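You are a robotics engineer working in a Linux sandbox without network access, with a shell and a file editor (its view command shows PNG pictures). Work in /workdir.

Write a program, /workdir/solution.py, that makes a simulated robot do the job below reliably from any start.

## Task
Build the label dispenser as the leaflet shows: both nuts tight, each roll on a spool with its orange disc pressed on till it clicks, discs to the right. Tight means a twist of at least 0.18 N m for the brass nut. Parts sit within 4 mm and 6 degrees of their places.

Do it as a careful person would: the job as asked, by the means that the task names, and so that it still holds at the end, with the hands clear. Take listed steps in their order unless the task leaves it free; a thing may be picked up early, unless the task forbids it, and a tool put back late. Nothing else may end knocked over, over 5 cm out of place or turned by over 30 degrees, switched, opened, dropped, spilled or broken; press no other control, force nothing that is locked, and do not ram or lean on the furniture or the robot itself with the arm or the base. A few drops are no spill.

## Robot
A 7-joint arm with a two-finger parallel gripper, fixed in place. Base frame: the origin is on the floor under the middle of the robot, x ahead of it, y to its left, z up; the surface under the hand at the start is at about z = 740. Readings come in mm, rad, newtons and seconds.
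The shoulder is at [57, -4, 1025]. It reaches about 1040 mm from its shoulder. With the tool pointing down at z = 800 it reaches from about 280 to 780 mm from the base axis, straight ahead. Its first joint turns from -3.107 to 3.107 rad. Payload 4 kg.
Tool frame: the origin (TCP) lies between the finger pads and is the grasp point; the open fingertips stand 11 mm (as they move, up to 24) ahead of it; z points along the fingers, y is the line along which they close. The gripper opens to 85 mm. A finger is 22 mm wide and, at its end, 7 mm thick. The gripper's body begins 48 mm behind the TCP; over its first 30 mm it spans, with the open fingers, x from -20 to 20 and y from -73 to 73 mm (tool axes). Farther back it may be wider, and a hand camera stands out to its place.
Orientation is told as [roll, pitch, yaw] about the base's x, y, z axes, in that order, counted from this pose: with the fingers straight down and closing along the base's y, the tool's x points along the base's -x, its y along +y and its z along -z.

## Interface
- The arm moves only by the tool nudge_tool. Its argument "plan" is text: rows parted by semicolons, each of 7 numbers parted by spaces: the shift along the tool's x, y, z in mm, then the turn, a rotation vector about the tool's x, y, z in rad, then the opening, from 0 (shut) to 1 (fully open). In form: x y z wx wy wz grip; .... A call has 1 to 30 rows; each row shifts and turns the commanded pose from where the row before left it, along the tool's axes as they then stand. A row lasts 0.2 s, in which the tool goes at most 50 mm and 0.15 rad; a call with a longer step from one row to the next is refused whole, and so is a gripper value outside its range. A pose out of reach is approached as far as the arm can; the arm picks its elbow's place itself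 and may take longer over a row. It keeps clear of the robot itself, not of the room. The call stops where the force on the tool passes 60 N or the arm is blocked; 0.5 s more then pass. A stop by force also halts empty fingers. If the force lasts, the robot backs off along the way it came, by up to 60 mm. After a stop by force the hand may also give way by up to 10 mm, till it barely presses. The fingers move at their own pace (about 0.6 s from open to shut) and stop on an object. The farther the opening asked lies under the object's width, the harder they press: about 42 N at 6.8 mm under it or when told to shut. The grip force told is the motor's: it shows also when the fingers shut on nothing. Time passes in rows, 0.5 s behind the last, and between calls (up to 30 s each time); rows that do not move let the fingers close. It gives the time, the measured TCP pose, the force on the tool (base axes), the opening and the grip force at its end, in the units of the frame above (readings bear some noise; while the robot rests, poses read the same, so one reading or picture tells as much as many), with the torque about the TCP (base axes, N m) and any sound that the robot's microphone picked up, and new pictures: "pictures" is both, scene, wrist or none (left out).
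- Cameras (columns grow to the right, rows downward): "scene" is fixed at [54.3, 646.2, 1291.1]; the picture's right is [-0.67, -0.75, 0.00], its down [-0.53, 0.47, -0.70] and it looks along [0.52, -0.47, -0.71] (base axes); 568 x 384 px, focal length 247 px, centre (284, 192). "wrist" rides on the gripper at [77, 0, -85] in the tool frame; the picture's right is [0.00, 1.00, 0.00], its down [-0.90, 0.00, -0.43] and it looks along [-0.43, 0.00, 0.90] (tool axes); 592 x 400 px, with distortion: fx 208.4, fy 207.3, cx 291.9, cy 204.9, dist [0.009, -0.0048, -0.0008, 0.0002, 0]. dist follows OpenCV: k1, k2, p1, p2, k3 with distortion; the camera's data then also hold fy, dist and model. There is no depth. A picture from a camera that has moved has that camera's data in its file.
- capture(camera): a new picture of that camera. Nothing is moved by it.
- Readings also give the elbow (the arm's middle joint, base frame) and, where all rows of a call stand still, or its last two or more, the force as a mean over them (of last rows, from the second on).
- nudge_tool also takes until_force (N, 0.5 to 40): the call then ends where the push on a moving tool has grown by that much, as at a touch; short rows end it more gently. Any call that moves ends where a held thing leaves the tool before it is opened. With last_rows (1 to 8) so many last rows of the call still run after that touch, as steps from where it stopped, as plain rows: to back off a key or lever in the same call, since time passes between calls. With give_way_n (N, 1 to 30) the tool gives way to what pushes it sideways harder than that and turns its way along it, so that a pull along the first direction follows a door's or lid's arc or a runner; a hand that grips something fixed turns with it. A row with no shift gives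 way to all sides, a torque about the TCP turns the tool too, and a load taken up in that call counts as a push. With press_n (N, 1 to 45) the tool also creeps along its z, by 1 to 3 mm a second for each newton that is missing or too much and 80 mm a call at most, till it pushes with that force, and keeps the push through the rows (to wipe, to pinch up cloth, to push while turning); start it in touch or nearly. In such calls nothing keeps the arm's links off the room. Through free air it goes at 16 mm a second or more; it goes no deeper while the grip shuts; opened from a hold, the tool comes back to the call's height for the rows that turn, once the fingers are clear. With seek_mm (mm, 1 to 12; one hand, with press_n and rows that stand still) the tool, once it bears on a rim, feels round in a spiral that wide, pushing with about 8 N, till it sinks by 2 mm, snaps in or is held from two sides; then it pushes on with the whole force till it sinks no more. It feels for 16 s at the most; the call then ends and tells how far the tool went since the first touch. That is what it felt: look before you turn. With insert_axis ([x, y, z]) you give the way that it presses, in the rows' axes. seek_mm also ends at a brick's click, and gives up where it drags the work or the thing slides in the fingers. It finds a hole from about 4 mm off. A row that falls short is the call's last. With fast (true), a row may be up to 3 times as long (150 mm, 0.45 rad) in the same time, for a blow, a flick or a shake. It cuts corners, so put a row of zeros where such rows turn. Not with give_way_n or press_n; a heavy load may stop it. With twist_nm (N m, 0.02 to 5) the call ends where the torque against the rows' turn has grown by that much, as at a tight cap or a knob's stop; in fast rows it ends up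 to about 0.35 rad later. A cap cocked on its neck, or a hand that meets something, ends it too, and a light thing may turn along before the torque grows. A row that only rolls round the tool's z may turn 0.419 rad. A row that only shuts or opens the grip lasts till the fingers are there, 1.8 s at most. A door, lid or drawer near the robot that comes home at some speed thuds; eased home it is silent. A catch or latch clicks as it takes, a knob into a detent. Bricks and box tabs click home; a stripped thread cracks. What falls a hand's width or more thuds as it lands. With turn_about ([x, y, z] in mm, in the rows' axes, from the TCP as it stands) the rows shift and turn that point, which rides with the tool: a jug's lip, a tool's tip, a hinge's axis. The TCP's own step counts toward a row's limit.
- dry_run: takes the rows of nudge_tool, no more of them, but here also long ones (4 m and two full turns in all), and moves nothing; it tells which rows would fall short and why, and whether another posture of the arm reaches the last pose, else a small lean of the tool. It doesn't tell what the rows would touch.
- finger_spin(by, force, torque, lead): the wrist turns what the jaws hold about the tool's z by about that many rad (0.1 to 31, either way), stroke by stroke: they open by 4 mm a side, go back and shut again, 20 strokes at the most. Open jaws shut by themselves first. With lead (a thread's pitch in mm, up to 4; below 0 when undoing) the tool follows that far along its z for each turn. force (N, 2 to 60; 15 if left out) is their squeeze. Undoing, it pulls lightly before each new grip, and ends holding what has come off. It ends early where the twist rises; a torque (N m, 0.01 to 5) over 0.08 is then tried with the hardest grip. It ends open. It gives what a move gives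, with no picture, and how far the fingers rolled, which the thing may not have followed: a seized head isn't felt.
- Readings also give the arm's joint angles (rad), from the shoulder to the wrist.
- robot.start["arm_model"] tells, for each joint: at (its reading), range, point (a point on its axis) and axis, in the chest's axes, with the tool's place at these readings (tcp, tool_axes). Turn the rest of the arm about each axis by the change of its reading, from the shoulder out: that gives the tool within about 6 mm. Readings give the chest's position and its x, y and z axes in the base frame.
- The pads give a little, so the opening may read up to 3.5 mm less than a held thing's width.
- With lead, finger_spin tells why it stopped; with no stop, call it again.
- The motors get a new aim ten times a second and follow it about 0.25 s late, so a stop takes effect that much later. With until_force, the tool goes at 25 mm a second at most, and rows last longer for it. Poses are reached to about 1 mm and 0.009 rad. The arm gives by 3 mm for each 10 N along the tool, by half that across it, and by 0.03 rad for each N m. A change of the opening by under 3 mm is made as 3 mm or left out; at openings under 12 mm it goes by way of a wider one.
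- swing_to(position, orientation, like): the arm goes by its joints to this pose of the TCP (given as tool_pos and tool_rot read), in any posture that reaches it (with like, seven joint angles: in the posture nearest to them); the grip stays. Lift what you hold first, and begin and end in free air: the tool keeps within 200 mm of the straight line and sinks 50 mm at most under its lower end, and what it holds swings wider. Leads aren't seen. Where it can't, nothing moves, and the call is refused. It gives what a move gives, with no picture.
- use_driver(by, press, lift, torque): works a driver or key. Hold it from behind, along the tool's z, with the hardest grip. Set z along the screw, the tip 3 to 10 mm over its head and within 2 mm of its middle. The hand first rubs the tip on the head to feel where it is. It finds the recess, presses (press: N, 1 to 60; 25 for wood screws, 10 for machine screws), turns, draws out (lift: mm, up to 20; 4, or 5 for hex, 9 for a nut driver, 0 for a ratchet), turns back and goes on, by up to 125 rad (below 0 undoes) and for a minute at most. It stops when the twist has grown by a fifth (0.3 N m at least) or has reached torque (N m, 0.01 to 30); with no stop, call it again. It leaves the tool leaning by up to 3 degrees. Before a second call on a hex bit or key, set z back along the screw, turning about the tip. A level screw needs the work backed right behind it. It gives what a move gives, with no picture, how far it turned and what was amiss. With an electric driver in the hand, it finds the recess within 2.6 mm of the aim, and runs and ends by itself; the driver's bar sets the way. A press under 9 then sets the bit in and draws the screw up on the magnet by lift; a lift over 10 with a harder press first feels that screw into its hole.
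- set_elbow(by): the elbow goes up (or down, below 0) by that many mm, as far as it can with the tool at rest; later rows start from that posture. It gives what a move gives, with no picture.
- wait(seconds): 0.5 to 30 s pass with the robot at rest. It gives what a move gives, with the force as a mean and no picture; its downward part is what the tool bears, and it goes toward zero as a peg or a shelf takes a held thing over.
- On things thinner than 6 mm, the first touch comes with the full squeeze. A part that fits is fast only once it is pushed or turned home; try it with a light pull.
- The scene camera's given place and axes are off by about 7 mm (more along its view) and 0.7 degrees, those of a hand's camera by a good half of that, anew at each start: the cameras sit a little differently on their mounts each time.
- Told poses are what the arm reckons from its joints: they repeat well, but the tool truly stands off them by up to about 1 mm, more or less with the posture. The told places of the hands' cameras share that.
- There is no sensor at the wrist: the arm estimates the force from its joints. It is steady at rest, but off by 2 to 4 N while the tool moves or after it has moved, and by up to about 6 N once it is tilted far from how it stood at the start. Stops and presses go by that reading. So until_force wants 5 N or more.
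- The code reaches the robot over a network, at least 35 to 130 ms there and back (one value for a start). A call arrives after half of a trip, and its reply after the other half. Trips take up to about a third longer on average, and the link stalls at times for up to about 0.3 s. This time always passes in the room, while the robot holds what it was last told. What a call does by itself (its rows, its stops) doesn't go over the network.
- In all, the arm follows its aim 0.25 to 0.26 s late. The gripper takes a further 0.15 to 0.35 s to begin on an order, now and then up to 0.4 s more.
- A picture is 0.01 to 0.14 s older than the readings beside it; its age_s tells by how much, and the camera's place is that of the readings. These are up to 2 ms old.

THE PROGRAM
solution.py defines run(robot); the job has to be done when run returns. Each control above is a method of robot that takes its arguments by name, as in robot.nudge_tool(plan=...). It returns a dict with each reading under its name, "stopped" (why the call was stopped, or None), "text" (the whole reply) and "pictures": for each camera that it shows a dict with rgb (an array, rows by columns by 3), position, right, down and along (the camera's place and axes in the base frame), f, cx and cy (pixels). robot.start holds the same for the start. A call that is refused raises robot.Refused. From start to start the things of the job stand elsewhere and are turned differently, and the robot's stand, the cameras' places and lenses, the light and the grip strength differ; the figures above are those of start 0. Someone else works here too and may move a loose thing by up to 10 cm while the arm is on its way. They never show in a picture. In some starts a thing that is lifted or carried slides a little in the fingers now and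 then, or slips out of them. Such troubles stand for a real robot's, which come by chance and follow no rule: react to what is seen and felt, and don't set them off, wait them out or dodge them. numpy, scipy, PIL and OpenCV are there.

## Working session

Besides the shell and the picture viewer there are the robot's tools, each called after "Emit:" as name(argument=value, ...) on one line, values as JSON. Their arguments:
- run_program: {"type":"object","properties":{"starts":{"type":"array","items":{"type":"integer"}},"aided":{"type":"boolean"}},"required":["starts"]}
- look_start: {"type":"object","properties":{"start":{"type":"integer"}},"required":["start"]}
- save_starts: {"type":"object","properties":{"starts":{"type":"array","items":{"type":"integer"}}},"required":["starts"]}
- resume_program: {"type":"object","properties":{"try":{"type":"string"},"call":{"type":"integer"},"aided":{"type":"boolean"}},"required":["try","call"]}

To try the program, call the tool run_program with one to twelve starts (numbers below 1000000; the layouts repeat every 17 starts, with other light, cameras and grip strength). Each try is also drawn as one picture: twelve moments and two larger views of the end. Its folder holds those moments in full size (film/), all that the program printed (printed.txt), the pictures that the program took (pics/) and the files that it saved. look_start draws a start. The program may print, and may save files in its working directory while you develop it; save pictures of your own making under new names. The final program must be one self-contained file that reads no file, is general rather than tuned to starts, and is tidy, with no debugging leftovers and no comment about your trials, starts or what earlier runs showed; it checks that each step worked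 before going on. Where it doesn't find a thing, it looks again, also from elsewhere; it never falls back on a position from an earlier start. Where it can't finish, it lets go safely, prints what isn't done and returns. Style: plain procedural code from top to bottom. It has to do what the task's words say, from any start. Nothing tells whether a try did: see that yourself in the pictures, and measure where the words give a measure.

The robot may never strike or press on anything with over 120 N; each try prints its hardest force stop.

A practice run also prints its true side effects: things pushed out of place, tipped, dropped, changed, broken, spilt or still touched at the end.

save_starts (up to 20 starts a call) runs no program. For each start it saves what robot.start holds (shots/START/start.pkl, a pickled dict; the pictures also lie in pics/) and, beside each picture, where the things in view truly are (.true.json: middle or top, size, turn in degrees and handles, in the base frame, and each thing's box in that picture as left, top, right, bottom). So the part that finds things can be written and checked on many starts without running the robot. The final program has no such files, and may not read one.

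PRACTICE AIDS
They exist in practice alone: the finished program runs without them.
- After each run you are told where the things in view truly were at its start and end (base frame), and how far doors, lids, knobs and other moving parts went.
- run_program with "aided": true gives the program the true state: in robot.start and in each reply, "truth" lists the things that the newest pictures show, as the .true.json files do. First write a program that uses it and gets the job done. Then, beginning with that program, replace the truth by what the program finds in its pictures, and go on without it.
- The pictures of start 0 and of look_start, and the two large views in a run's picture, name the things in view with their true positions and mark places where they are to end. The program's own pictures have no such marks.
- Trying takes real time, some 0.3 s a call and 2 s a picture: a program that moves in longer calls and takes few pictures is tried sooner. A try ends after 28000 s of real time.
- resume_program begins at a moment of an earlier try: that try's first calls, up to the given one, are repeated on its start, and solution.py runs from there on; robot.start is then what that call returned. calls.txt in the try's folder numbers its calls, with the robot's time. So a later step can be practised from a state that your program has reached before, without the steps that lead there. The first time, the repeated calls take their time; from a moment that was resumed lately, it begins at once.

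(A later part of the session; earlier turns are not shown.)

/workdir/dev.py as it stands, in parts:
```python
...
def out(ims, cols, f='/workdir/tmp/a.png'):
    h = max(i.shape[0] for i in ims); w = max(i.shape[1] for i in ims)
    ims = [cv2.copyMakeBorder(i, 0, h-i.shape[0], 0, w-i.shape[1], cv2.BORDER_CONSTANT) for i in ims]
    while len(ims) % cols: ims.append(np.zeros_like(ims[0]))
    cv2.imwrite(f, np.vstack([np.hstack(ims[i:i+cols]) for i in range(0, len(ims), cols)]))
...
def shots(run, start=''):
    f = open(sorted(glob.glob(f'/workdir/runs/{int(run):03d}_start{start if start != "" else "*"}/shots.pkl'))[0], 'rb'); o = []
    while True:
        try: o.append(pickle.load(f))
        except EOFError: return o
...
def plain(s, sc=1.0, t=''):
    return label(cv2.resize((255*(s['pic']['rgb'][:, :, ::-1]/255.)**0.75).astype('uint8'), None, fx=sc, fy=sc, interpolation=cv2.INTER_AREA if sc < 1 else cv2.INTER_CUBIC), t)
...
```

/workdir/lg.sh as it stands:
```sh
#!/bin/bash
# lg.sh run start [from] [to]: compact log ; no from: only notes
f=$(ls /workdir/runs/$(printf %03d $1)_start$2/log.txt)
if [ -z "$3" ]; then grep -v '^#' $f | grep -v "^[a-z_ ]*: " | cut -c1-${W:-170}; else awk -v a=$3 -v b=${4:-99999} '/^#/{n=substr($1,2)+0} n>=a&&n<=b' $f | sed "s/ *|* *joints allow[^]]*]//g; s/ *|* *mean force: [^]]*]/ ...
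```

Emit:
run_program(starts=[101,106,109,112,113,114,115,116,117,118,123,126], aided=true)

```text
start 101: the program ran to its end; ended at 1337 s after 702 calls; force stops 0; side effects: none; picture: runs/024_start101/film.png
truly, at the start (base frame, mm): dispenser base middle [413.0, 426.0, 763.0], turned -45.0 degrees; side plate middle [210.0, 695.0, 769.0], turned -48.0 degrees; side plate middle [236.0, 661.0, 769.0], turned -45.0 degrees; side plate middle [253.0, 613.0, 769.0], turned -40.0 degrees; side plate middle [266.0, 556.0, 769.0], turned -36.0 degrees; locking bar middle [299.0, 332.0, 746.0], turned 132.0 degrees; steel rod middle [238.0, 310.0, 757.0], turned 43.0 degrees; rubber rod middle [206.0, 279.0, 757.0], turned 43.0 degrees; spool middle [493.0, 188.0, 780.0], turned -52.0 degrees; red label roll middle [615.0, 80.0, 760.0], turned -130.0 degrees; spool middle [564.0, 243.0, 780.0], turned -52.0 degrees; yellow label roll middle [692.0, 232.0, 760.0], turned 78.0 degrees; spool middle [636.0, 298.0, 780.0], turned -52.0 degrees; blue label roll middle [520.0, -12.0, 760.0], turned 142.0 degrees; brass nut middle [6.0, 502.0, 747.0], turned 94.0 degrees; brass nut middle [71.0, 435.0, 747.0], turned 153.0 degrees
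truly, at the end (base frame, mm): dispenser base middle [413.0, 426.0, 763.0], turned -45.0 degrees; side plate middle [339.0, 499.0, 777.0], turned -45.0 degrees; side plate middle [388.0, 451.0, 777.0], turned -45.0 degrees; side plate middle [437.0, 403.0, 777.0], turned -45.0 degrees; side plate middle [486.0, 354.0, 777.0], turned -45.0 degrees; locking bar middle [457.0, 472.0, 768.0], turned 135.0 degrees; steel rod middle [370.0, 383.0, 775.0], turned 45.0 degrees; rubber rod middle [388.0, 401.0, 775.0], turned 45.0 degrees; spool middle [368.0, 477.0, 794.0], turned -135.0 degrees; red label roll middle [368.0, 476.0, 793.0], turned -135.0 degrees; spool middle [417.0, 429.0, 794.0], turned -134.0 degrees; yellow label roll middle [417.0, 428.0, 793.0], turned 45.0 degrees; spool middle [467.0, 381.0, 794.0], turned -135.0 degrees; blue label roll middle [467.0, 380.0, 793.0], turned 45.0 degrees; brass nut middle [555.0, 376.0, 781.0], turned 49.0 degrees; brass nut middle [360.0, 568.0, 781.0], turned 160.0 degrees
Trying again: the nut is no longer under the fingers.
A nut holds 0.23 N m.
A nut holds 0.37 N m.
A nut holds 0.32 N m.
The dispenser is built.

start 106: the program ran to its end; ended at 1416 s after 743 calls; force stops 0; side effects: none; picture: runs/024_start106/film.png
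truly, at the start (base frame, mm): dispenser base middle [473.0, 342.0, 763.0], turned -44.0 degrees; side plate middle [262.0, 626.0, 769.0], turned -47.0 degrees; side plate middle [285.0, 573.0, 769.0], turned -62.0 degrees; side plate middle [348.0, 561.0, 769.0], turned -45.0 degrees; side plate middle [352.0, 502.0, 769.0], turned -57.0 degrees; locking bar middle [366.0, 241.0, 746.0], turned -47.0 degrees; steel rod middle [331.0, 203.0, 757.0], turned 41.0 degrees; rubber rod middle [298.0, 174.0, 757.0], turned 41.0 degrees; spool middle [559.0, 67.0, 774.0], turned 39.0 degrees; red label roll middle [722.0, 18.0, 760.0], turned 155.0 degrees; spool middle [625.0, 131.0, 773.0], turned -67.0 degrees; yellow label roll middle [789.0, 193.0, 760.0], turned -159.0 degrees; spool middle [652.0, 236.0, 780.0], turned -44.0 degrees; blue label roll middle [602.0, -41.0, 760.0], turned -137.0 degrees; brass nut middle [95.0, 402.0, 747.0], turned 95.0 degrees; brass nut middle [170.0, 326.0, 747.0], turned -134.0 degrees
truly, at the end (base frame, mm): dispenser base middle [474.0, 342.0, 763.0], turned -44.0 degrees; side plate middle [400.0, 415.0, 777.0], turned -44.0 degrees; side plate middle [449.0, 367.0, 777.0], turned -44.0 degrees; side plate middle [498.0, 319.0, 777.0], turned -45.0 degrees; side plate middle [547.0, 270.0, 777.0], turned -45.0 degrees; locking bar middle [519.0, 388.0, 768.0], turned -44.0 degrees; steel rod middle [432.0, 299.0, 775.0], turned 45.0 degrees; rubber rod middle [450.0, 317.0, 775.0], turned 45.0 degrees; spool middle [429.0, 394.0, 794.0], turned 46.0 degrees; red label roll middle [430.0, 393.0, 793.0], turned 45.0 degrees; spool middle [478.0, 345.0, 794.0], turned 46.0 degrees; yellow label roll middle [479.0, 345.0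, 793.0], turned -134.0 degrees; spool middle [526.0, 297.0, 794.0], turned -135.0 degrees; blue label roll middle [527.0, 296.0, 793.0], turned 45.0 degrees; brass nut middle [616.0, 292.0, 781.0], turned 82.0 degrees; brass nut middle [421.0, 484.0, 781.0], turned -119.0 degrees
A nut holds 0.35 N m.
A nut holds 0.43 N m.
A nut holds 0.36 N m.
Trying again: the yellow unit slipped out of the fingers.
Trying again: the blue roll slipped out of the fingers.
The dispenser is built.

start 109: the program ran to its end; ended at 1263 s after 671 calls; force stops 0; side effects: none; picture: runs/024_start109/film.png
truly, at the start (base frame, mm): dispenser base middle [550.0, 1.0, 763.0], turned -88.0 degrees; side plate middle [524.0, 338.0, 769.0], turned -89.0 degrees; side plate middle [524.0, 292.0, 769.0], turned -99.0 degrees; side plate middle [529.0, 250.0, 769.0], turned -90.0 degrees; side plate middle [537.0, 201.0, 769.0], turned -83.0 degrees; locking bar middle [403.0, 10.0, 746.0], turned -91.0 degrees; steel rod middle [330.0, 27.0, 757.0], turned -6.0 degrees; rubber rod middle [287.0, 31.0, 757.0], turned -6.0 degrees; spool middle [437.0, -214.0, 780.0], turned -87.0 degrees; red label roll middle [448.0, -327.0, 760.0], turned 163.0 degrees; spool middle [527.0, -210.0, 780.0], turned -87.0 degrees; yellow label roll middle [721.0, -183.0, 760.0], turned -94.0 degrees; spool middle [596.0, -321.0, 773.0], turned 168.0 degrees; blue label roll middle [325.0, -360.0, 760.0], turned 103.0 degrees; brass nut middle [318.0, 294.0, 747.0], turned 121.0 degrees; brass nut middle [282.0, 234.0, 747.0], turned 131.0 degrees
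truly, at the end (base frame, mm): dispenser base middle [550.0, 1.0, 763.0], turned -88.0 degrees; side plate middle [548.0, 104.0, 777.0], turned -88.0 degrees; side plate middle [550.0, 35.0, 777.0], turned -88.0 degrees; side plate middle [552.0, -34.0, 777.0], turned -88.0 degrees; side plate middle [554.0, -102.0, 777.0], turned -88.0 degrees; locking bar middle [615.0, 3.0, 768.0], turned 92.0 degrees; steel rod middle [490.0, -2.0, 775.0], turned -178.0 degrees; rubber rod middle [516.0, -1.0, 775.0], turned -178.0 degrees; spool middle [553.0, 69.0, 794.0], turned 2.0 degrees; red label roll middle [553.0, 68.0, 793.0], turned -179.0 degrees; spool middle [556.0, 0.0, 794.0], turned -178.0 degrees; yellow label roll middle [556.0, -1.0, 793.0], turned -178.0 degrees; spool middle [558.0, -68.0, 794.0], turned 2.0 degrees; blue label roll middle [558.0, -69.0, 793.0], turned 2.0 degrees; brass nut middle [610.0, 139.0, 781.0], turned -117.0 degrees; brass nut middle [618.0, -134.0, 781.0], turned 107.0 degrees
A nut holds 0.27 N m.
A nut holds 0.19 N m.
A nut holds 0.33 N m.
The dispenser is built.

start 112: the program ran to its end; ended at 1368 s after 733 calls; force stops 0; side effects: none; picture: runs/024_start112/film.png
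truly, at the start (base frame, mm): dispenser base middle [483.0, 493.0, 763.0], turned -51.0 degrees; side plate middle [307.0, 780.0, 769.0], turned -39.0 degrees; side plate middle [288.0, 704.0, 769.0], turned -46.0 degrees; side plate middle [297.0, 639.0, 769.0], turned -48.0 degrees; side plate middle [353.0, 639.0, 769.0], turned -47.0 degrees; locking bar middle [366.0, 378.0, 746.0], turned -43.0 degrees; steel rod middle [361.0, 314.0, 757.0], turned 42.0 degrees; rubber rod middle [329.0, 285.0, 757.0], turned 42.0 degrees; spool middle [537.0, 231.0, 780.0], turned -45.0 degrees; red label roll middle [711.0, 146.0, 760.0], turned -173.0 degrees; spool middle [724.0, 267.0, 773.0], turned -13.0 degrees; yellow label roll middle [805.0, 365.0, 760.0], turned -30.0 degrees; spool middle [700.0, 399.0, 774.0], turned -93.0 degrees; blue label roll middle [622.0, 85.0, 760.0], turned -93.0 degrees; brass nut middle [102.0, 591.0, 747.0], turned 159.0 degrees; brass nut middle [122.0, 508.0, 747.0], turned 146.0 degrees
truly, at the end (base frame, mm): dispenser base middle [483.0, 492.0, 763.0], turned -51.0 degrees; side plate middle [417.0, 573.0, 777.0], turned -51.0 degrees; side plate middle [462.0, 519.0, 777.0], turned -51.0 degrees; side plate middle [505.0, 466.0, 777.0], turned -51.0 degrees; side plate middle [548.0, 412.0, 777.0], turned -51.0 degrees; locking bar middle [533.0, 532.0, 768.0], turned -51.0 degrees; steel rod middle [436.0, 453.0, 775.0], turned 39.0 degrees; rubber rod middle [456.0, 470.0, 775.0], turned 39.0 degrees; spool middle [444.0, 547.0, 794.0], turned -141.0 degrees; red label roll middle [444.0, 546.0, 793.0], turned -140.0 degrees; spool middle [487.0, 494.0, 794.0], turned -141.0 degrees; yellow label roll middle [488.0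, 494.0, 793.0], turned -141.0 degrees; spool middle [530.0, 441.0, 794.0], turned -141.0 degrees; blue label roll middle [531.0, 440.0, 793.0], turned -141.0 degrees; brass nut middle [619.0, 427.0, 781.0], turned 37.0 degrees; brass nut middle [446.0, 639.0, 781.0], turned 95.0 degrees
Trying again: the plate slipped out of the fingers.
A nut holds 0.28 N m.
A nut holds 0.29 N m.
A nut holds 0.29 N m.
The dispenser is built.

start 113: the program ran to its end; ended at 1340 s after 726 calls; force stops 0; side effects: none; picture: runs/024_start113/film.png
truly, at the start (base frame, mm): dispenser base middle [562.0, 438.0, 763.0], turned -43.0 degrees; side plate middle [350.0, 694.0, 769.0], turned -37.0 degrees; side plate middle [383.0, 653.0, 769.0], turned -46.0 degrees; side plate middle [377.0, 585.0, 769.0], turned -50.0 degrees; side plate middle [429.0, 575.0, 769.0], turned -43.0 degrees; locking bar middle [474.0, 317.0, 746.0], turned -43.0 degrees; steel rod middle [423.0, 281.0, 757.0], turned 37.0 degrees; rubber rod middle [388.0, 254.0, 757.0], turned 37.0 degrees; spool middle [623.0, 169.0, 780.0], turned -43.0 degrees; red label roll middle [784.0, 129.0, 760.0], turned 25.0 degrees; spool middle [685.0, 234.0, 780.0], turned -43.0 degrees; yellow label roll middle [817.0, 223.0, 760.0], turned -145.0 degrees; spool middle [747.0, 299.0, 780.0], turned -43.0 degrees; blue label roll middle [752.0, 31.0, 760.0], turned 130.0 degrees; brass nut middle [154.0, 488.0, 747.0], turned 89.0 degrees; brass nut middle [256.0, 378.0, 747.0], turned 22.0 degrees
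truly, at the end (base frame, mm): dispenser base middle [563.0, 438.0, 763.0], turned -43.0 degrees; side plate middle [487.0, 509.0, 777.0], turned -43.0 degrees; side plate middle [537.0, 461.0, 777.0], turned -43.0 degrees; side plate middle [588.0, 414.0, 777.0], turned -43.0 degrees; side plate middle [638.0, 367.0, 777.0], turned -43.0 degrees; locking bar middle [606.0, 485.0, 768.0], turned -43.0 degrees; steel rod middle [520.0, 393.0, 775.0], turned 47.0 degrees; rubber rod middle [537.0, 413.0, 775.0], turned 47.0 degrees; spool middle [516.0, 488.0, 794.0], turned -133.0 degrees; red label roll middle [517.0, 487.0, 793.0], turned 47.0 degrees; spool middle [567.0, 440.0, 794.0], turned -133.0 degrees; yellow label roll middle [567.0, 440.0, 793.0], turned 47.0 degrees; spool middle [616.0, 394.0, 794.0], turned -133.0 degrees; blue label roll middle [617.0, 393.0, 793.0], turned 47.0 degrees; brass nut middle [706.0, 391.0, 781.0], turned -22.0 degrees; brass nut middle [506.0, 579.0, 781.0], turned 40.0 degrees
A nut holds 0.19 N m.
A nut holds 0.20 N m.
A nut holds 0.32 N m.
The dispenser is built.

start 114: the program ran to its end; ended at 1440 s after 750 calls; force stops 0; side effects: none; picture: runs/024_start114/film.png
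truly, at the start (base frame, mm): dispenser base middle [372.0, 505.0, 763.0], turned -45.0 degrees; side plate middle [189.0, 828.0, 769.0], turned -51.0 degrees; side plate middle [174.0, 748.0, 769.0], turned -43.0 degrees; side plate middle [225.0, 712.0, 769.0], turned -52.0 degrees; side plate middle [250.0, 663.0, 769.0], turned -56.0 degrees; locking bar middle [263.0, 442.0, 746.0], turned -45.0 degrees; steel rod middle [218.0, 401.0, 757.0], turned 44.0 degrees; rubber rod middle [186.0, 371.0, 757.0], turned 44.0 degrees; spool middle [468.0, 204.0, 773.0], turned 173.0 degrees; red label roll middle [598.0, 261.0, 760.0], turned -57.0 degrees; spool middle [516.0, 348.0, 780.0], turned -50.0 degrees; yellow label roll middle [742.0, 362.0, 760.0], turned 23.0 degrees; spool middle [634.0, 425.0, 775.0], turned -54.0 degrees; blue label roll middle [566.0, 169.0, 760.0], turned -82.0 degrees; brass nut middle [37.0, 545.0, 747.0], turned -39.0 degrees; brass nut middle [75.0, 489.0, 747.0], turned 76.0 degrees
truly, at the end (base frame, mm): dispenser base middle [373.0, 504.0, 763.0], turned -45.0 degrees; side plate middle [299.0, 578.0, 777.0], turned -45.0 degrees; side plate middle [349.0, 529.0, 777.0], turned -45.0 degrees; side plate middle [398.0, 480.0, 777.0], turned -45.0 degrees; side plate middle [446.0, 432.0, 777.0], turned -45.0 degrees; locking bar middle [418.0, 550.0, 768.0], turned -45.0 degrees; steel rod middle [329.0, 462.0, 775.0], turned 45.0 degrees; rubber rod middle [348.0, 480.0, 775.0], turned 45.0 degrees; spool middle [426.0, 460.0, 794.0], turned 45.0 degrees; red label roll middle [328.0, 556.0, 793.0], turned -135.0 degrees; spool middle [378.0, 508.0, 794.0], turned -135.0 degrees; yellow label roll middle [379.0,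 507.0, 793.0], turned -135.0 degrees; spool middle [328.0, 556.0, 794.0], turned -135.0 degrees; blue label roll middle [426.0, 459.0, 793.0], turned 45.0 degrees; brass nut middle [515.0, 452.0, 781.0], turned 140.0 degrees; brass nut middle [321.0, 647.0, 781.0], turned 54.0 degrees
Trying again: the plate is not where it was.
A nut holds 0.25 N m.
A nut holds 0.36 N m.
A nut holds 0.25 N m.
The dispenser is built.

start 115: the program ran to its end; ended at 1665 s after 856 calls; force stops 0; side effects: none; picture: runs/024_start115/film.png
truly, at the start (base frame, mm): dispenser base middle [536.0, 460.0, 763.0], turned -44.0 degrees; side plate middle [275.0, 690.0, 769.0], turned -43.0 degrees; side plate middle [319.0, 672.0, 769.0], turned -35.0 degrees; side plate middle [361.0, 626.0, 769.0], turned -42.0 degrees; side plate middle [408.0, 605.0, 769.0], turned -53.0 degrees; locking bar middle [404.0, 422.0, 746.0], turned -45.0 degrees; steel rod middle [370.0, 331.0, 757.0], turned 51.0 degrees; rubber rod middle [342.0, 297.0, 757.0], turned 51.0 degrees; spool middle [570.0, 169.0, 780.0], turned -40.0 degrees; red label roll middle [729.0, 212.0, 760.0], turned 46.0 degrees; spool middle [628.0, 238.0, 780.0], turned -40.0 degrees; yellow label roll middle [819.0, 249.0, 760.0], turned -164.0 degrees; spool middle [808.0, 400.0, 773.0], turned 100.0 degrees; blue label roll middle [682.0, 121.0, 760.0], turned 28.0 degrees; brass nut middle [102.0, 517.0, 747.0], turned 135.0 degrees; brass nut middle [171.0, 437.0, 747.0], turned -3.0 degrees
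truly, at the end (base frame, mm): dispenser base middle [536.0, 460.0, 763.0], turned -43.0 degrees; side plate middle [461.0, 532.0, 777.0], turned -43.0 degrees; side plate middle [512.0, 484.0, 777.0], turned -43.0 degrees; side plate middle [561.0, 436.0, 777.0], turned -43.0 degrees; side plate middle [611.0, 390.0, 777.0], turned -43.0 degrees; locking bar middle [579.0, 507.0, 768.0], turned -43.0 degrees; steel rod middle [495.0, 415.0, 775.0], turned 47.0 degrees; rubber rod middle [513.0, 434.0, 775.0], turned 47.0 degrees; spool middle [491.0, 511.0, 794.0], turned -133.0 degrees; red label roll middle [492.0, 510.0, 793.0], turned 47.0 degrees; spool middle [540.0, 463.0, 794.0], turned -133.0 degrees; yellow label roll middle [541.0, 462.0, 793.0], turned -133.0 degrees; spool middle [590.0, 416.0, 794.0], turned 47.0 degrees; blue label roll middle [591.0, 415.0, 793.0], turned -132.0 degrees; brass nut middle [679.0, 413.0, 781.0], turned 10.0 degrees; brass nut middle [480.0, 601.0, 781.0], turned -32.0 degrees
Trying again: the plate slipped out of the fingers.
A nut holds 0.28 N m.
A nut holds 0.27 N m.
A nut holds 0.27 N m.
Trying again: the yellow roll slipped out of the fingers.
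Trying again: the yellow roll slipped out of the fingers.
Trying again: the blue unit slipped out of the fingers.
The dispenser is built.

start 116: the program ran to its end; ended at 1798 s after 817 calls; force stops 0; side effects: none; picture: runs/024_start116/film.png
truly, at the start (base frame, mm): dispenser base middle [432.0, 426.0, 763.0], turned -50.0 degrees; side plate middle [174.0, 678.0, 769.0], turned -45.0 degrees; side plate middle [222.0, 656.0, 769.0], turned -54.0 degrees; side plate middle [249.0, 604.0, 769.0], turned -52.0 degrees; side plate middle [305.0, 579.0, 769.0], turned -50.0 degrees; locking bar middle [309.0, 358.0, 746.0], turned -47.0 degrees; steel rod middle [275.0, 291.0, 757.0], turned 50.0 degrees; rubber rod middle [247.0, 258.0, 757.0], turned 50.0 degrees; spool middle [475.0, 145.0, 780.0], turned -46.0 degrees; red label roll middle [655.0, 88.0, 760.0], turned 123.0 degrees; spool middle [539.0, 208.0, 780.0], turned -46.0 degrees; yellow label roll middle [680.0, 183.0, 760.0], turned -115.0 degrees; spool middle [604.0, 270.0, 780.0], turned -46.0 degrees; blue label roll middle [547.0, 95.0, 760.0], turned -66.0 degrees; brass nut middle [26.0, 514.0, 747.0], turned 130.0 degrees; brass nut middle [86.0, 424.0, 747.0], turned 96.0 degrees
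truly, at the end (base frame, mm): dispenser base middle [432.0, 426.0, 763.0], turned -50.0 degrees; side plate middle [366.0, 505.0, 777.0], turned -50.0 degrees; side plate middle [410.0, 453.0, 777.0], turned -50.0 degrees; side plate middle [454.0, 400.0, 777.0], turned -50.0 degrees; side plate middle [499.0, 348.0, 777.0], turned -49.0 degrees; locking bar middle [481.0, 468.0, 768.0], turned -50.0 degrees; steel rod middle [387.0, 385.0, 775.0], turned 40.0 degrees; rubber rod middle [405.0, 404.0, 775.0], turned 40.0 degrees; spool middle [392.0, 482.0, 794.0], turned 41.0 degrees; red label roll middle [392.0, 481.0, 793.0], turned 41.0 degrees; spool middle [435.0, 429.0, 794.0], turned -140.0 degrees; yellow label roll middle [436.0, 429.0, 793.0], turned 40.0 degrees; spool middle [549.0, 239.0, 767.0], turned -161.0 degrees; blue label roll middle [610.0, 273.0, 774.0], turned -66.0 degrees; brass nut middle [569.0, 363.0, 781.0], turned -6.0 degrees; brass nut middle [392.0, 572.0, 781.0], turned 114.0 degrees
A nut holds 0.26 N m.
A nut holds 0.35 N m.
A nut holds 0.36 N m.
Trying again: the blue roll slipped out of the fingers.
Trying again: the blue unit does not go in.
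While putting a part back, the arm was stopped on its way.
Giving up: the blue unit is nowhere to be seen.
Not done: the blue roll, the last check.

start 117: the program ran to its end; ended at 1367 s after 705 calls; force stops 0; side effects: none; picture: runs/024_start117/film.png
truly, at the start (base frame, mm): dispenser base middle [507.0, 422.0, 763.0], turned -45.0 degrees; side plate middle [229.0, 654.0, 769.0], turned -46.0 degrees; side plate middle [301.0, 645.0, 769.0], turned -48.0 degrees; side plate middle [298.0, 573.0, 769.0], turned -40.0 degrees; side plate middle [356.0, 567.0, 769.0], turned -45.0 degrees; locking bar middle [409.0, 328.0, 746.0], turned -43.0 degrees; steel rod middle [328.0, 310.0, 757.0], turned 38.0 degrees; rubber rod middle [294.0, 283.0, 757.0], turned 38.0 degrees; spool middle [537.0, 160.0, 780.0], turned -45.0 degrees; red label roll middle [614.0, 61.0, 760.0], turned -39.0 degrees; spool middle [601.0, 223.0, 780.0], turned -45.0 degrees; yellow label roll middle [760.0, 202.0, 760.0], turned 144.0 degrees; spool middle [780.0, 376.0, 773.0], turned -42.0 degrees; blue label roll middle [678.0, 143.0, 760.0], turned -46.0 degrees; brass nut middle [98.0, 495.0, 747.0], turned -142.0 degrees; brass nut middle [152.0, 389.0, 747.0], turned 145.0 degrees
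truly, at the end (base frame, mm): dispenser base middle [507.0, 421.0, 763.0], turned -45.0 degrees; side plate middle [434.0, 494.0, 777.0], turned -45.0 degrees; side plate middle [483.0, 445.0, 777.0], turned -44.0 degrees; side plate middle [533.0, 397.0, 777.0], turned -45.0 degrees; side plate middle [581.0, 349.0, 777.0], turned -45.0 degrees; locking bar middle [553.0, 468.0, 768.0], turned 135.0 degrees; steel rod middle [465.0, 378.0, 775.0], turned 45.0 degrees; rubber rod middle [483.0, 396.0, 775.0], turned 45.0 degrees; spool middle [463.0, 472.0, 794.0], turned -135.0 degrees; red label roll middle [464.0, 472.0, 793.0], turned -125.0 degrees; spool middle [512.0, 425.0, 794.0], turned -135.0 degrees; yellow label roll middle [513.0, 424.0, 793.0], turned 45.0 degrees; spool middle [562.0, 376.0, 794.0], turned -135.0 degrees; blue label roll middle [562.0, 375.0, 793.0], turned 45.0 degrees; brass nut middle [650.0, 370.0, 781.0], turned 81.0 degrees; brass nut middle [455.0, 563.0, 781.0], turned 175.0 degrees
Trying again: the plate slipped out of the fingers.
A nut holds 0.44 N m.
A nut holds 0.56 N m.
A nut holds 0.49 N m.
The dispenser is built.

start 118: the program ran to its end; ended at 1216 s after 655 calls; force stops 0; side effects: none; picture: runs/024_start118/film.png
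truly, at the start (base frame, mm): dispenser base middle [413.0, 426.0, 763.0], turned -45.0 degrees; side plate middle [210.0, 695.0, 769.0], turned -48.0 degrees; side plate middle [236.0, 661.0, 769.0], turned -45.0 degrees; side plate middle [253.0, 613.0, 769.0], turned -40.0 degrees; side plate middle [266.0, 556.0, 769.0], turned -36.0 degrees; locking bar middle [299.0, 332.0, 746.0], turned 132.0 degrees; steel rod middle [238.0, 310.0, 757.0], turned 43.0 degrees; rubber rod middle [206.0, 279.0, 757.0], turned 43.0 degrees; spool middle [493.0, 188.0, 780.0], turned -52.0 degrees; red label roll middle [615.0, 80.0, 760.0], turned -130.0 degrees; spool middle [564.0, 243.0, 780.0], turned -52.0 degrees; yellow label roll middle [692.0, 232.0, 760.0], turned 78.0 degrees; spool middle [636.0, 298.0, 780.0], turned -52.0 degrees; blue label roll middle [520.0, -12.0, 760.0], turned 142.0 degrees; brass nut middle [6.0, 502.0, 747.0], turned 94.0 degrees; brass nut middle [71.0, 435.0, 747.0], turned 153.0 degrees
truly, at the end (base frame, mm): dispenser base middle [413.0, 426.0, 763.0], turned -45.0 degrees; side plate middle [339.0, 498.0, 777.0], turned -45.0 degrees; side plate middle [389.0, 450.0, 777.0], turned -45.0 degrees; side plate middle [438.0, 402.0, 777.0], turned -44.0 degrees; side plate middle [486.0, 353.0, 777.0], turned -45.0 degrees; locking bar middle [458.0, 473.0, 768.0], turned -45.0 degrees; steel rod middle [370.0, 383.0, 775.0], turned 45.0 degrees; rubber rod middle [389.0, 401.0, 775.0], turned 45.0 degrees; spool middle [369.0, 477.0, 794.0], turned -134.0 degrees; red label roll middle [369.0, 476.0, 793.0], turned -134.0 degrees; spool middle [418.0, 429.0, 794.0], turned -134.0 degrees; yellow label roll middle [419.0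, 428.0, 793.0], turned 46.0 degrees; spool middle [467.0, 381.0, 794.0], turned -135.0 degrees; blue label roll middle [467.0, 380.0, 793.0], turned 45.0 degrees; brass nut middle [556.0, 375.0, 781.0], turned -35.0 degrees; brass nut middle [360.0, 568.0, 781.0], turned 159.0 degrees
A nut holds 0.35 N m.
A nut holds 0.26 N m.
A nut holds 0.35 N m.
The dispenser is built.

start 123: the program ran to its end; ended at 1256 s after 704 calls; force stops 0; side effects: none; picture: runs/024_start123/film.png
truly, at the start (base frame, mm): dispenser base middle [473.0, 342.0, 763.0], turned -44.0 degrees; side plate middle [262.0, 626.0, 769.0], turned -47.0 degrees; side plate middle [285.0, 573.0, 769.0], turned -62.0 degrees; side plate middle [348.0, 561.0, 769.0], turned -45.0 degrees; side plate middle [352.0, 502.0, 769.0], turned -57.0 degrees; locking bar middle [366.0, 241.0, 746.0], turned -47.0 degrees; steel rod middle [331.0, 203.0, 757.0], turned 41.0 degrees; rubber rod middle [298.0, 174.0, 757.0], turned 41.0 degrees; spool middle [559.0, 67.0, 774.0], turned 39.0 degrees; red label roll middle [722.0, 18.0, 760.0], turned 155.0 degrees; spool middle [625.0, 131.0, 773.0], turned -67.0 degrees; yellow label roll middle [789.0, 193.0, 760.0], turned -159.0 degrees; spool middle [652.0, 236.0, 780.0], turned -44.0 degrees; blue label roll middle [602.0, -41.0, 760.0], turned -137.0 degrees; brass nut middle [95.0, 402.0, 747.0], turned 95.0 degrees; brass nut middle [170.0, 326.0, 747.0], turned -134.0 degrees
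truly, at the end (base frame, mm): dispenser base middle [473.0, 343.0, 763.0], turned -44.0 degrees; side plate middle [399.0, 416.0, 777.0], turned -44.0 degrees; side plate middle [448.0, 367.0, 777.0], turned -44.0 degrees; side plate middle [498.0, 319.0, 777.0], turned -44.0 degrees; side plate middle [548.0, 270.0, 777.0], turned -44.0 degrees; locking bar middle [518.0, 389.0, 768.0], turned 136.0 degrees; steel rod middle [431.0, 298.0, 775.0], turned 45.0 degrees; rubber rod middle [449.0, 317.0, 775.0], turned 46.0 degrees; spool middle [427.0, 394.0, 794.0], turned 45.0 degrees; red label roll middle [428.0, 393.0, 793.0], turned 45.0 degrees; spool middle [478.0, 345.0, 794.0], turned -134.0 degrees; yellow label roll middle [479.0, 344.0, 793.0], turned 46.0 degrees; spool middle [527.0, 297.0, 794.0], turned -134.0 degrees; blue label roll middle [528.0, 296.0, 793.0], turned 45.0 degrees; brass nut middle [616.0, 293.0, 781.0], turned -21.0 degrees; brass nut middle [420.0, 484.0, 781.0], turned -127.0 degrees
Trying again: the nut is no longer under the fingers.
A nut holds 0.42 N m.
A nut holds 0.41 N m.
A nut holds 0.33 N m.
The dispenser is built.

start 126: the program ran to its end; ended at 1284 s after 700 calls; force stops 0; side effects: none; picture: runs/024_start126/film.png
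truly, at the start (base frame, mm): dispenser base middle [550.0, 0.0, 763.0], turned -88.0 degrees; side plate middle [524.0, 338.0, 769.0], turned -89.0 degrees; side plate middle [524.0, 292.0, 769.0], turned -99.0 degrees; side plate middle [529.0, 250.0, 769.0], turned -90.0 degrees; side plate middle [537.0, 200.0, 769.0], turned -83.0 degrees; locking bar middle [403.0, 10.0, 746.0], turned -91.0 degrees; steel rod middle [330.0, 26.0, 757.0], turned -6.0 degrees; rubber rod middle [287.0, 31.0, 757.0], turned -6.0 degrees; spool middle [437.0, -214.0, 780.0], turned -87.0 degrees; red label roll middle [448.0, -327.0, 760.0], turned 163.0 degrees; spool middle [527.0, -210.0, 780.0], turned -87.0 degrees; yellow label roll middle [721.0, -183.0, 760.0], turned -94.0 degrees; spool middle [596.0, -322.0, 773.0], turned 168.0 degrees; blue label roll middle [325.0, -360.0, 760.0], turned 103.0 degrees; brass nut middle [319.0, 294.0, 747.0], turned 121.0 degrees; brass nut middle [282.0, 234.0, 747.0], turned 131.0 degrees
truly, at the end (base frame, mm): dispenser base middle [551.0, 0.0, 763.0], turned -88.0 degrees; side plate middle [547.0, 104.0, 777.0], turned -88.0 degrees; side plate middle [550.0, 34.0, 777.0], turned -88.0 degrees; side plate middle [552.0, -34.0, 777.0], turned -88.0 degrees; side plate middle [554.0, -103.0, 777.0], turned -88.0 degrees; locking bar middle [615.0, 3.0, 768.0], turned 92.0 degrees; steel rod middle [490.0, -2.0, 775.0], turned 2.0 degrees; rubber rod middle [516.0, -1.0, 775.0], turned -178.0 degrees; red label roll middle [554.0, 67.0, 793.0], turned -178.0 degrees; spool middle [556.0, 0.0, 794.0], turned -178.0 degrees; yellow label roll middle [556.0, -1.0, 793.0], turned -178.0 degrees; spool middle [558.0, -70.0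, 794.0], turned 2.0 degrees; blue label roll middle [558.0, -70.0, 793.0], turned 2.0 degrees; brass nut middle [619.0, -134.0, 781.0], turned 107.0 degrees; clip disc middle [558.0, -87.0, 794.0], turned 2.0 degrees; clip disc middle [557.0, -18.0, 794.0], turned 2.0 degrees
A nut holds 0.27 N m.
A nut holds 0.24 N m.
A nut holds 0.24 N m.
Trying again: the blue roll slipped out of the fingers.
The dispenser is built.
```

```bash
cd /workdir && W=150 ./lg.sh 24 116 | awk '/DONE the yellow roll/{c++} c>=1' | grep -v "^DONE\|^again base\|^again holder" | head -80
```

```text
take blue roll [547.28  95.08 740.     0.  ] cost 0.4 w 51.6 tilt 0
again blue roll [0.39 0.11 0.   0.  ] 0.81
again blue roll [-0.35  0.14  0.    0.  ] 0.62
width 51.5
DROP blue roll [588.86 219.76 836.8  -21.74]
TROUBLE the blue roll slipped out of the fingers
  check blue roll 0.0 [-3.63  2.94  0.    0.  ] True
  check steel rod 0.27 [ 0.43 -2.41  0.    0.26] False
  check red unit 0.29 [ 0.32 -0.63  0.    0.49] False
locate blue roll 0.0 [-3.94 -2.75  0.53] 3
   hint 0.83 [572.52 158.68 766.7 ] 16
   hint 0.83 [572.51 158.66 766.67] 16
   hint 0.83 [572.51 158.67 766.69] 16
located blue roll 0.78 [572.29 158.54 766.31] 1 17 loose
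TRUTH [(392, 481, 793, 41, 90), (437, 429, 793, 40, 90), (572, 159, 767, -70, 17)]
take blue roll [568.26 162.67 747.11   1.23] cost 2.4 w 51.6 tilt 7
again blue roll [-0.02  0.11  0.    0.  ] 0.75
again blue roll [-0.3   0.02  0.    0.  ] 0.74
width 51.5
free spot 2.2 [589.71 109.92 740.38  45.  ] tilt 1
locate blue roll 0.82 [ 0.66 -0.37  0.28] 0
located blue roll 0.82 [589.96 110.06 760.38] 45 0 loose
TRUTH [(392, 481, 793, 41, 90), (437, 429, 793, 40, 90), (590, 110, 760, -24, 0)]
take blue roll [589.96 110.06 740.    45.39] cost 0.4 w 51.6 tilt 0
again blue roll [ 0.07 -0.    0.    0.  ] 0.76
again blue roll [-0.46 -0.11  0.    0.  ] 0.67
width 51.5
   in hand blue roll [ 0.55 -0.16 -0.55] 0.82 | [ 0.56 -0.17 -0.56] 0.2 0.81 px 0.0
follow holder [0.65 0.35 0.   0.11] 0.85
seated 0.54
follow holder [0.17 0.01 0.   0.18] 0.61
confirm blue roll [ 0.57 -0.08 -0.19] 0.88 | [ 0.64 -0.17 -0.25] [-0.23 -0.18  0.35] 0.85
take disc [ 99.07 560.07 740.     0.  ] cost 3.3 w 57.0 tilt 0
again disc [-0.01 -0.26  0.    0.  ] 0.69
again disc [0.23 0.35 0.   0.  ] 0.5
width 58.0
   in hand disc [-0.42 -0.22 -0.  ] 0.86 | [ 0.04 -0.28 -0.65] 0.5 0.86 px 0.2
follow holder [0.38 0.28 0.   0.05] 0.65
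seated 19.4
pushed -0.6
follow holder [ 0.14 -0.34  0.   -0.36] 0.41
confirm disc [ 0.38 -0.24  1.46] 0.66 | [ 2.32 -1.62  5.09] [-0.38  0.53 -0.03] 0.69
touch 0.6164502463110466
press 30 -0.8835497536889534 True
take blue unit [606.4  270.11 747.3   43.62] cost 5.9 w 51.6 tilt 62
again blue unit [-0.38 -0.63  0.    0.  ] 0.6
again blue unit [0.22 0.4  0.   0.  ] 0.58
width 51.5
   in hand blue unit [-0.75 -0.23 -2.37] 0.32 | [-13.82   0.1    5.45] -22.7 0.67 px 14.7
SLID
follow base [0.3  0.5  0.   0.07] 0.46
seated 36.46
pushed 36.46
sought 20.26 [-3.35  9.97]
   in hand blue unit [-1.52 -0.18 -3.12] 0.22 | [ 5.7  -0.44 -3.5 ] -19.1 0.47 px 15.9
SLID
follow base [ 0.37 -0.17  0.    0.07] 0.49
seated 35.68
pushed 35.38
sought 32.78 [ 8.5  -3.45]
   in hand blue unit [ 0.43  0.24 -1.33] 0.5 | [ 0.37  0.25 -1.31] -0.9 0.48 px 0.1
follow base [-0.21  0.19  0.    0.01] 0.61
seated 36.13
pushed 36.13
sought 36.13 [ 1.86 -4.83]
TROUBLE the blue unit does not go in
  check steel rod 0.26 [ 0.45 -2.36  0.    0.07] False
  check red unit 0.28 [ 0.5  -0.79  0.    0.34] False
  check blue unit 0.04 [-1.12  2.24  0.   -1.62] True
locate blue unit 0.04 [-4.28  5.11  0.94] 6
   hint 0.18 [601.19 289.37 791.57] 42
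   hint 0.11 [603.49 295.13 788.13] 11
   hint 0.11 [606.39 304.99 801.33] 165
   hint 0.12 [603.1  282.46 791.83] 45
   hint 0.12 [621.18 276.41 787.4 ] 125
   hint 0.12 [605.46 278.88 783.65] 141
   hint 0.22 [617.05 269.26 791.52] 35
   hint 0.2 [620.12 268.54 787.75] 22
   hint 0.17 [625.2  269.63 785.9 ] 156
UNSEEN blue unit
```

```bash
cd /workdir && n=$(grep -n "^take blue unit" runs/024_start116/log.txt | cut -d: -f1); a=$(head -$n runs/024_start116/log.txt | grep '^#' | tail -1 | cut -d' ' -f1 | tr -d '#'); W=190 ./lg.sh 24 116 $((a-5)) $((a+42)) | grep -v "^again\|^follow" | sed 's/ q \[[^]]*\]//'; tail -3 runs/024_start116/log.txt | cut -c1-200; python - <<'EOF'
from dev import *
Z_ = shots(24, 116)
k = [i for i, s in enumerate(Z_) if 'bring' in s['name']][-3]
print(k)
out([plain(s, 0.75, f'{i} {s["name"][-22:]}') for i, s in list(enumerate(Z_))[k-3:k+3]] + [plain(Z_[k+9], 0.75), plain(Z_[k+12], 0.75)], 4)
for s in Z_[k-1:k+4]+[Z_[k+12]]: print([(x['name'][:5], [int(c) for c in x['centre']], int(x['yaw']), x['tilt']) for x in s['truth'] if 'blue' in x['name'] or 'disc' in x['name'] or 'spool' in x['name']])
EOF
```

```text
#660 fit_roll>load_spool>confirm>look_from>look PIC 115
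confirm disc [ 0.38 -0.24  1.46] 0.66 | [ 2.32 -1.62  5.09] [-0.38  0.53 -0.03] 0.69
#661 fit_roll>load_spool>press_disc>travel 5  t1296 [614.0, 273.6, 856.6] F [-2.5, -0.9, 0.2] M [-0.19, -0.23, 0.12] w 15.5 0.0  
#662 fit_roll>load_spool>press_disc>move 1  t1297 [614.1, 273.0, 849.7] F [-0.3, -0.8, 0.1] M [0.12, -0.14, 0.26] w 15.5 0.1  
#663 fit_roll>load_spool>press_disc>lower 9 {'until_force': 6} t1299 [614.9, 273.6, 832.0] F [-0.8, -0.3, 1.9] M [-0.09, 0.12, 0.28] w 15.5 0.1  
touch 0.6164502463110466
#664 fit_roll>load_spool>press_disc>lower 10 {'until_force': 30} t1302 [615.3, 273.9, 830.5] F [-6.5, -2.7, 21.5] M [-0.31, 0.31, 0.25] w 15.5 0.4  hea
press 30 -0.8835497536889534 True
#665 fit_roll>load_spool>rise>move 2  t1303 [613.8, 272.9, 849.6] F [0.0, 0.4, 0.2] M [-0.18, 0.2, -0.06] w 15.5 0.1  
take blue unit [606.4  270.11 747.3   43.62] cost 5.9 w 51.6 tilt 62
#666 fit_roll>take>approach>look_from>travel 13  t1308 [576.9, 203.0, 856.2] F [-0.2, 0.2, -2.8] M [0.06, -0.05, 0.07] w 85.3 0.1  
#667 fit_roll>take>approach>look_from>travel>lift_elbow set_elbow {'by': 200} t1313 [576.6, 203.3, 856.6] F [-0.4, 1.3, -1.7] M [-0.1, -0.2, -0.28] w 85.3 0.1 q [-0.4  0.9 -0.4  2.  -1.6  0.
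#668 fit_roll>take>approach>look_from>look PIC 116
#669 fit_roll>take>approach>travel 4  t1315 [602.7, 262.0, 849.4] F [-1.1, -1.5, -1.9] M [0.21, -0.09, 0.07] w 66.2 0.0  
#670 fit_roll>take>approach>travel>lift_elbow set_elbow {'by': 200} t1316 [602.8, 262.2, 849.7] F [-0.8, -1.2, -1.7] M [0.0, -0.13, 0.13] w 66.2 0.0  o
#671 fit_roll>take>approach>move 1  t1317 [603.0, 262.3, 837.7] F [-0.5, -1.3, -1.4] M [-0.18, -0.01, 0.09] w 66.2 0.1  
#672 fit_roll>take>approach>look PIC 117
#673 fit_roll>take>reaches>lower 13 {'until_force': 6} t1321 [603.2, 262.1, 780.7] F [0.2, 0.9, -0.6] M [-0.26, -0.04, 0.09] w 66.2 0.1  
#674 fit_roll>take>set_fingers 1  t1322 [602.8, 262.2, 780.7] F [0.2, 0.7, -1.0] M [-0.08, -0.02, 0.12] w 51.5 34.7  
width 51.5
#675 fit_roll>insert>bring>travel 23  t1328 [482.2, 376.8, 867.5] F [0.1, 0.6, -2.7] M [-0.18, 0.16, 0.04] w 51.8 34.7  
#676 fit_roll>insert>bring>travel>move 2  t1329 [483.8, 377.8, 848.3] F [1.4, 1.0, 5.7] M [0.0, 0.53, 0.28] w 51.8 34.6  
#677 fit_roll>insert>bring>look PIC 118
   in hand blue unit [-0.75 -0.23 -2.37] 0.32 | [-13.82   0.1    5.45] -22.7 0.67 px 14.7
SLID
#678 fit_roll>insert>bring>lower 6 {'until_force': 6} t1332 [484.7, 378.3, 844.3] F [-0.4, 0.5, -2.6] M [-0.12, -0.09, 0.06] w 51.5 34.2  stopped in ro
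#679 fit_roll>insert>lower 18 {'until_force': 6} t1333 [485.3, 378.5, 843.7] F [-0.7, 0.4, 0.1] M [-0.13, -0.02, 0.05] w 51.5 34.6  stopped in row 4: T
seated 36.46
#680 fit_roll>insert>lower 18 {'until_force': 10} t1335 [486.2, 379.0, 843.7] F [-1.3, 0.3, -1.5] M [-0.25, -0.15, 0.19] w 51.5 35.1  heard: pop | stop
pushed 36.46
#681 fit_roll>insert 1 {'press_n': 9, 'seek_mm': 4, 'insert_axis': [0.2955202066613396, -0.24744439465712925, 0.9227345658463256]} t1340 [488.0, 380.7, 827.5] F [-0.6, 1.0, 0.2] M [-0.3, -0.
sought 20.26 [-3.35  9.97]
#682 fit_roll>insert>move 4  t1342 [491.5, 370.5, 846.9] F [-1.4, -0.4, -0.5] M [0.06, 0.01, 0.13] w 51.5 34.6  
#683 fit_roll>insert>bring>move 1  t1343 [491.5, 370.7, 847.7] F [-1.3, -0.3, -0.4] M [0.07, 0.01, 0.17] w 51.5 34.6  
#684 fit_roll>insert>bring>look PIC 119
   in hand blue unit [-1.52 -0.18 -3.12] 0.22 | [ 5.7  -0.44 -3.5 ] -19.1 0.47 px 15.9
SLID
#685 fit_roll>insert>bring>lower 7 {'until_force': 6} t1345 [488.5, 374.8, 838.5] F [-0.4, -0.6, -0.4] M [0.1, 0.07, -0.03] w 51.5 34.5  stopped in row
#686 fit_roll>insert>lower 18 {'until_force': 6} t1347 [488.8, 374.1, 838.2] F [-0.7, -0.6, 1.0] M [-0.03, -0.04, 0.1] w 51.5 34.2  stopped in row 4: T
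seated 35.68
#687 fit_roll>insert>lower 17 {'until_force': 10} t1348 [488.9, 374.6, 837.9] F [-1.4, 0.0, 1.1] M [-0.32, -0.16, 0.34] w 51.5 34.5  stopped in row 5: 
pushed 35.38
#688 fit_roll>insert 1 {'press_n': 9, 'seek_mm': 4, 'insert_axis': [-0.1286425160741744, -0.25494447782717367, 0.9583602747837245]} t1366 [493.7, 372.2, 835.3] F [0.0, 9.1, 6.9] M [0.41, 0.1
sought 32.78 [ 8.5  -3.45]
#689 fit_roll>insert>move 2  t1367 [485.0, 368.9, 837.8] F [-1.1, 1.1, 1.5] M [0.39, 0.06, 0.29] w 51.5 34.4  
#690 fit_roll>insert>bring>move 1  t1368 [485.5, 373.9, 840.9] F [-1.8, -1.2, -0.4] M [0.32, -0.18, 0.15] w 51.5 34.4  
#691 fit_roll>insert>bring>look PIC 120
   in hand blue unit [ 0.43  0.24 -1.33] 0.5 | [ 0.37  0.25 -1.31] -0.9 0.48 px 0.1
#692 fit_roll>insert>bring>lower 5 {'until_force': 6} t1370 [486.2, 374.4, 837.2] F [-1.2, -1.3, 1.9] M [0.02, -0.39, 0.28] w 51.5 34.9  stopped in row
#693 fit_roll>insert>lower 18 {'until_force': 6} t1371 [486.3, 374.7, 837.2] F [-1.1, -1.4, 1.9] M [0.04, -0.25, 0.14] w 51.5 34.3  stopped in row 4: T
seated 36.13
#694 fit_roll>insert>lower 18 {'until_force': 10} t1373 [486.8, 375.3, 837.2] F [-1.0, -1.5, 1.6] M [-0.16, -0.14, 0.17] w 51.5 34.3  stopped in row 5:
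pushed 36.13
#695 fit_roll>insert 1 {'press_n': 9, 'seek_mm': 4, 'insert_axis': [-0.23867384538879344, -0.2608941573772185, 0.9353977946166843]} t1390 [486.6, 371.1, 837.2] F [-2.5, 1.0, 7.5] M [0.14, -0
sought 36.13 [ 1.86 -4.83]
#696 fit_roll>insert>move 2  t1391 [485.1, 373.6, 837.2] F [-1.4, -1.3, 3.5] M [-0.04, -0.25, 0.14] w 51.5 34.5  
TROUBLE the blue unit does not go in
#697 free_hand>put_down>travel 27  t1397 [603.6, 262.8, 978.9] F [0.4, 0.8, -3.2] M [-0.15, 0.01, -0.06] w 51.5 34.4  
#698 free_hand>put_down>travel>lift_elbow set_elbow {'by': 200} t1402 [602.7, 263.5, 979.0] F [0.4, 0.1, -3.3] M [-0.09, -0.06, -0.12] w 51.5 34.0  out
#699 free_hand>put_down>travel>move 5  t1404 [599.9, 263.0, 865.6] F [-9.1, -2.0, 11.3] M [-1.12, 0.78, -0.73] w 51.5 34.4  the forearm leant on someth
#700 free_hand>set_fingers 1  t1405 [603.0, 263.9, 856.8] F [1.4, -0.5, -1.3] M [-0.31, 0.02, 0.22] w 59.8 0.0  the forearm leant on something, up to 3
#701 free_hand 6  t1407 [602.6, 263.4, 970.3] F [-0.7, 0.1, -3.1] M [0.19, -0.07, -0.06] w 59.8 0.1  hardest press of base, trunk or arm so far: 35 N |
#702 inspect>look_over>look_from>travel 17  t1411 [417.1, 412.6, 960.5] F [-0.2, -0.2, 0.7] M [0.08, 0.01, 0.12] w 85.3 0.0  hardest press of base, tru
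#703 inspect>look_over>look_from>travel>lift_elbow set_elbow {'by': 200} t1414 [417.6, 412.3, 960.0] F [-0.7, -0.5, 0.1] M [-0.05, 0.09, 0.26] w 85.3 0.1 q [ 0.8  0.6 -0.2  1.3 -3.  -1.3  2.
#704 inspect>look_over>look_from>look PIC 121
#705 inspect>look_over>look_from>unwind 9  t1417 [322.5, 302.1, 1054.8] F [-0.9, -0.6, -0.8] M [-0.04, -0.05, 0.09] w 85.3 0.0  hardest press of base, 
#706 inspect>look_over>look_from>unwind swing_to {'position': [322.086596650428, 302.17646476222444, 1054.8], 'orientation': [0, 0, -2.285265488091947], 'like': [0.856327165497846, 0.3, 0, 1
#707 inspect>look_over>look_from>travel 12  t1433 [270.7, 640.8, 938.7] F [-1.2, -0.9, -0.8] M [0.2, -0.19, 0.1] w 85.3 0.1  hardest press of base, tru
#816 free_hand>set_fingers 1  t1797 [487.9, 250.7, 898.0] F [-0.1, 0.0, 0.9] M [0.06, 0.08, 0.02] w 85.3 0.1 q [ 0.8  0.6  0.4  1.6 -0.2  1.  -0.2]  hardest press of base, trunk or arm so far: 35 N | 
#817 free_hand 1  t1798 [487.9, 250.7, 898.0] F [0.0, 0.0, 1.0] M [0.07, 0.08, 0.03] w 85.3 0.2 q [ 0.8  0.6  0.4  1.6 -0.2  1.  -0.2]  hardest press of base, trunk or arm so far: 35 N | stops so far:
real 3921 cpu 296
118
[('spool', [392, 482, 794], 41, 90), ('spool', [437, 429, 794], -140, 90), ('spool', [606, 271, 780], -45, 0), ('blue ', [607, 271, 779], -63, 0)]
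[('spool', [392, 482, 794], 41, 90), ('spool', [437, 429, 794], -140, 90), ('spool', [471, 388, 840], -131, 113), ('blue ', [471, 388, 840], -120, 111)]
[('spool', [392, 482, 794], 41, 90), ('spool', [435, 430, 794], -140, 90), ('spool', [483, 377, 839], -130, 112), ('blue ', [483, 377, 840], -118, 112)]
[('spool', [392, 482, 794], 41, 90), ('spool', [435, 429, 794], -140, 90), ('spool', [479, 376, 830], -139, 93), ('blue ', [479, 377, 830], -136, 93)]
[('spool', [392, 482, 794], 41, 90), ('spool', [435, 429, 794], -140, 90), ('spool', [549, 239, 767], -161, 95), ('blue ', [610, 273, 774], -66, 0)]
[('spool', [392, 482, 794], 41, 90), ('spool', [435, 429, 794], -140, 90), ('spool', [549, 239, 767], -161, 95), ('blue ', [610, 273, 774], -66, 0)]head: cannot open '1120' for reading: No such file or directory
```

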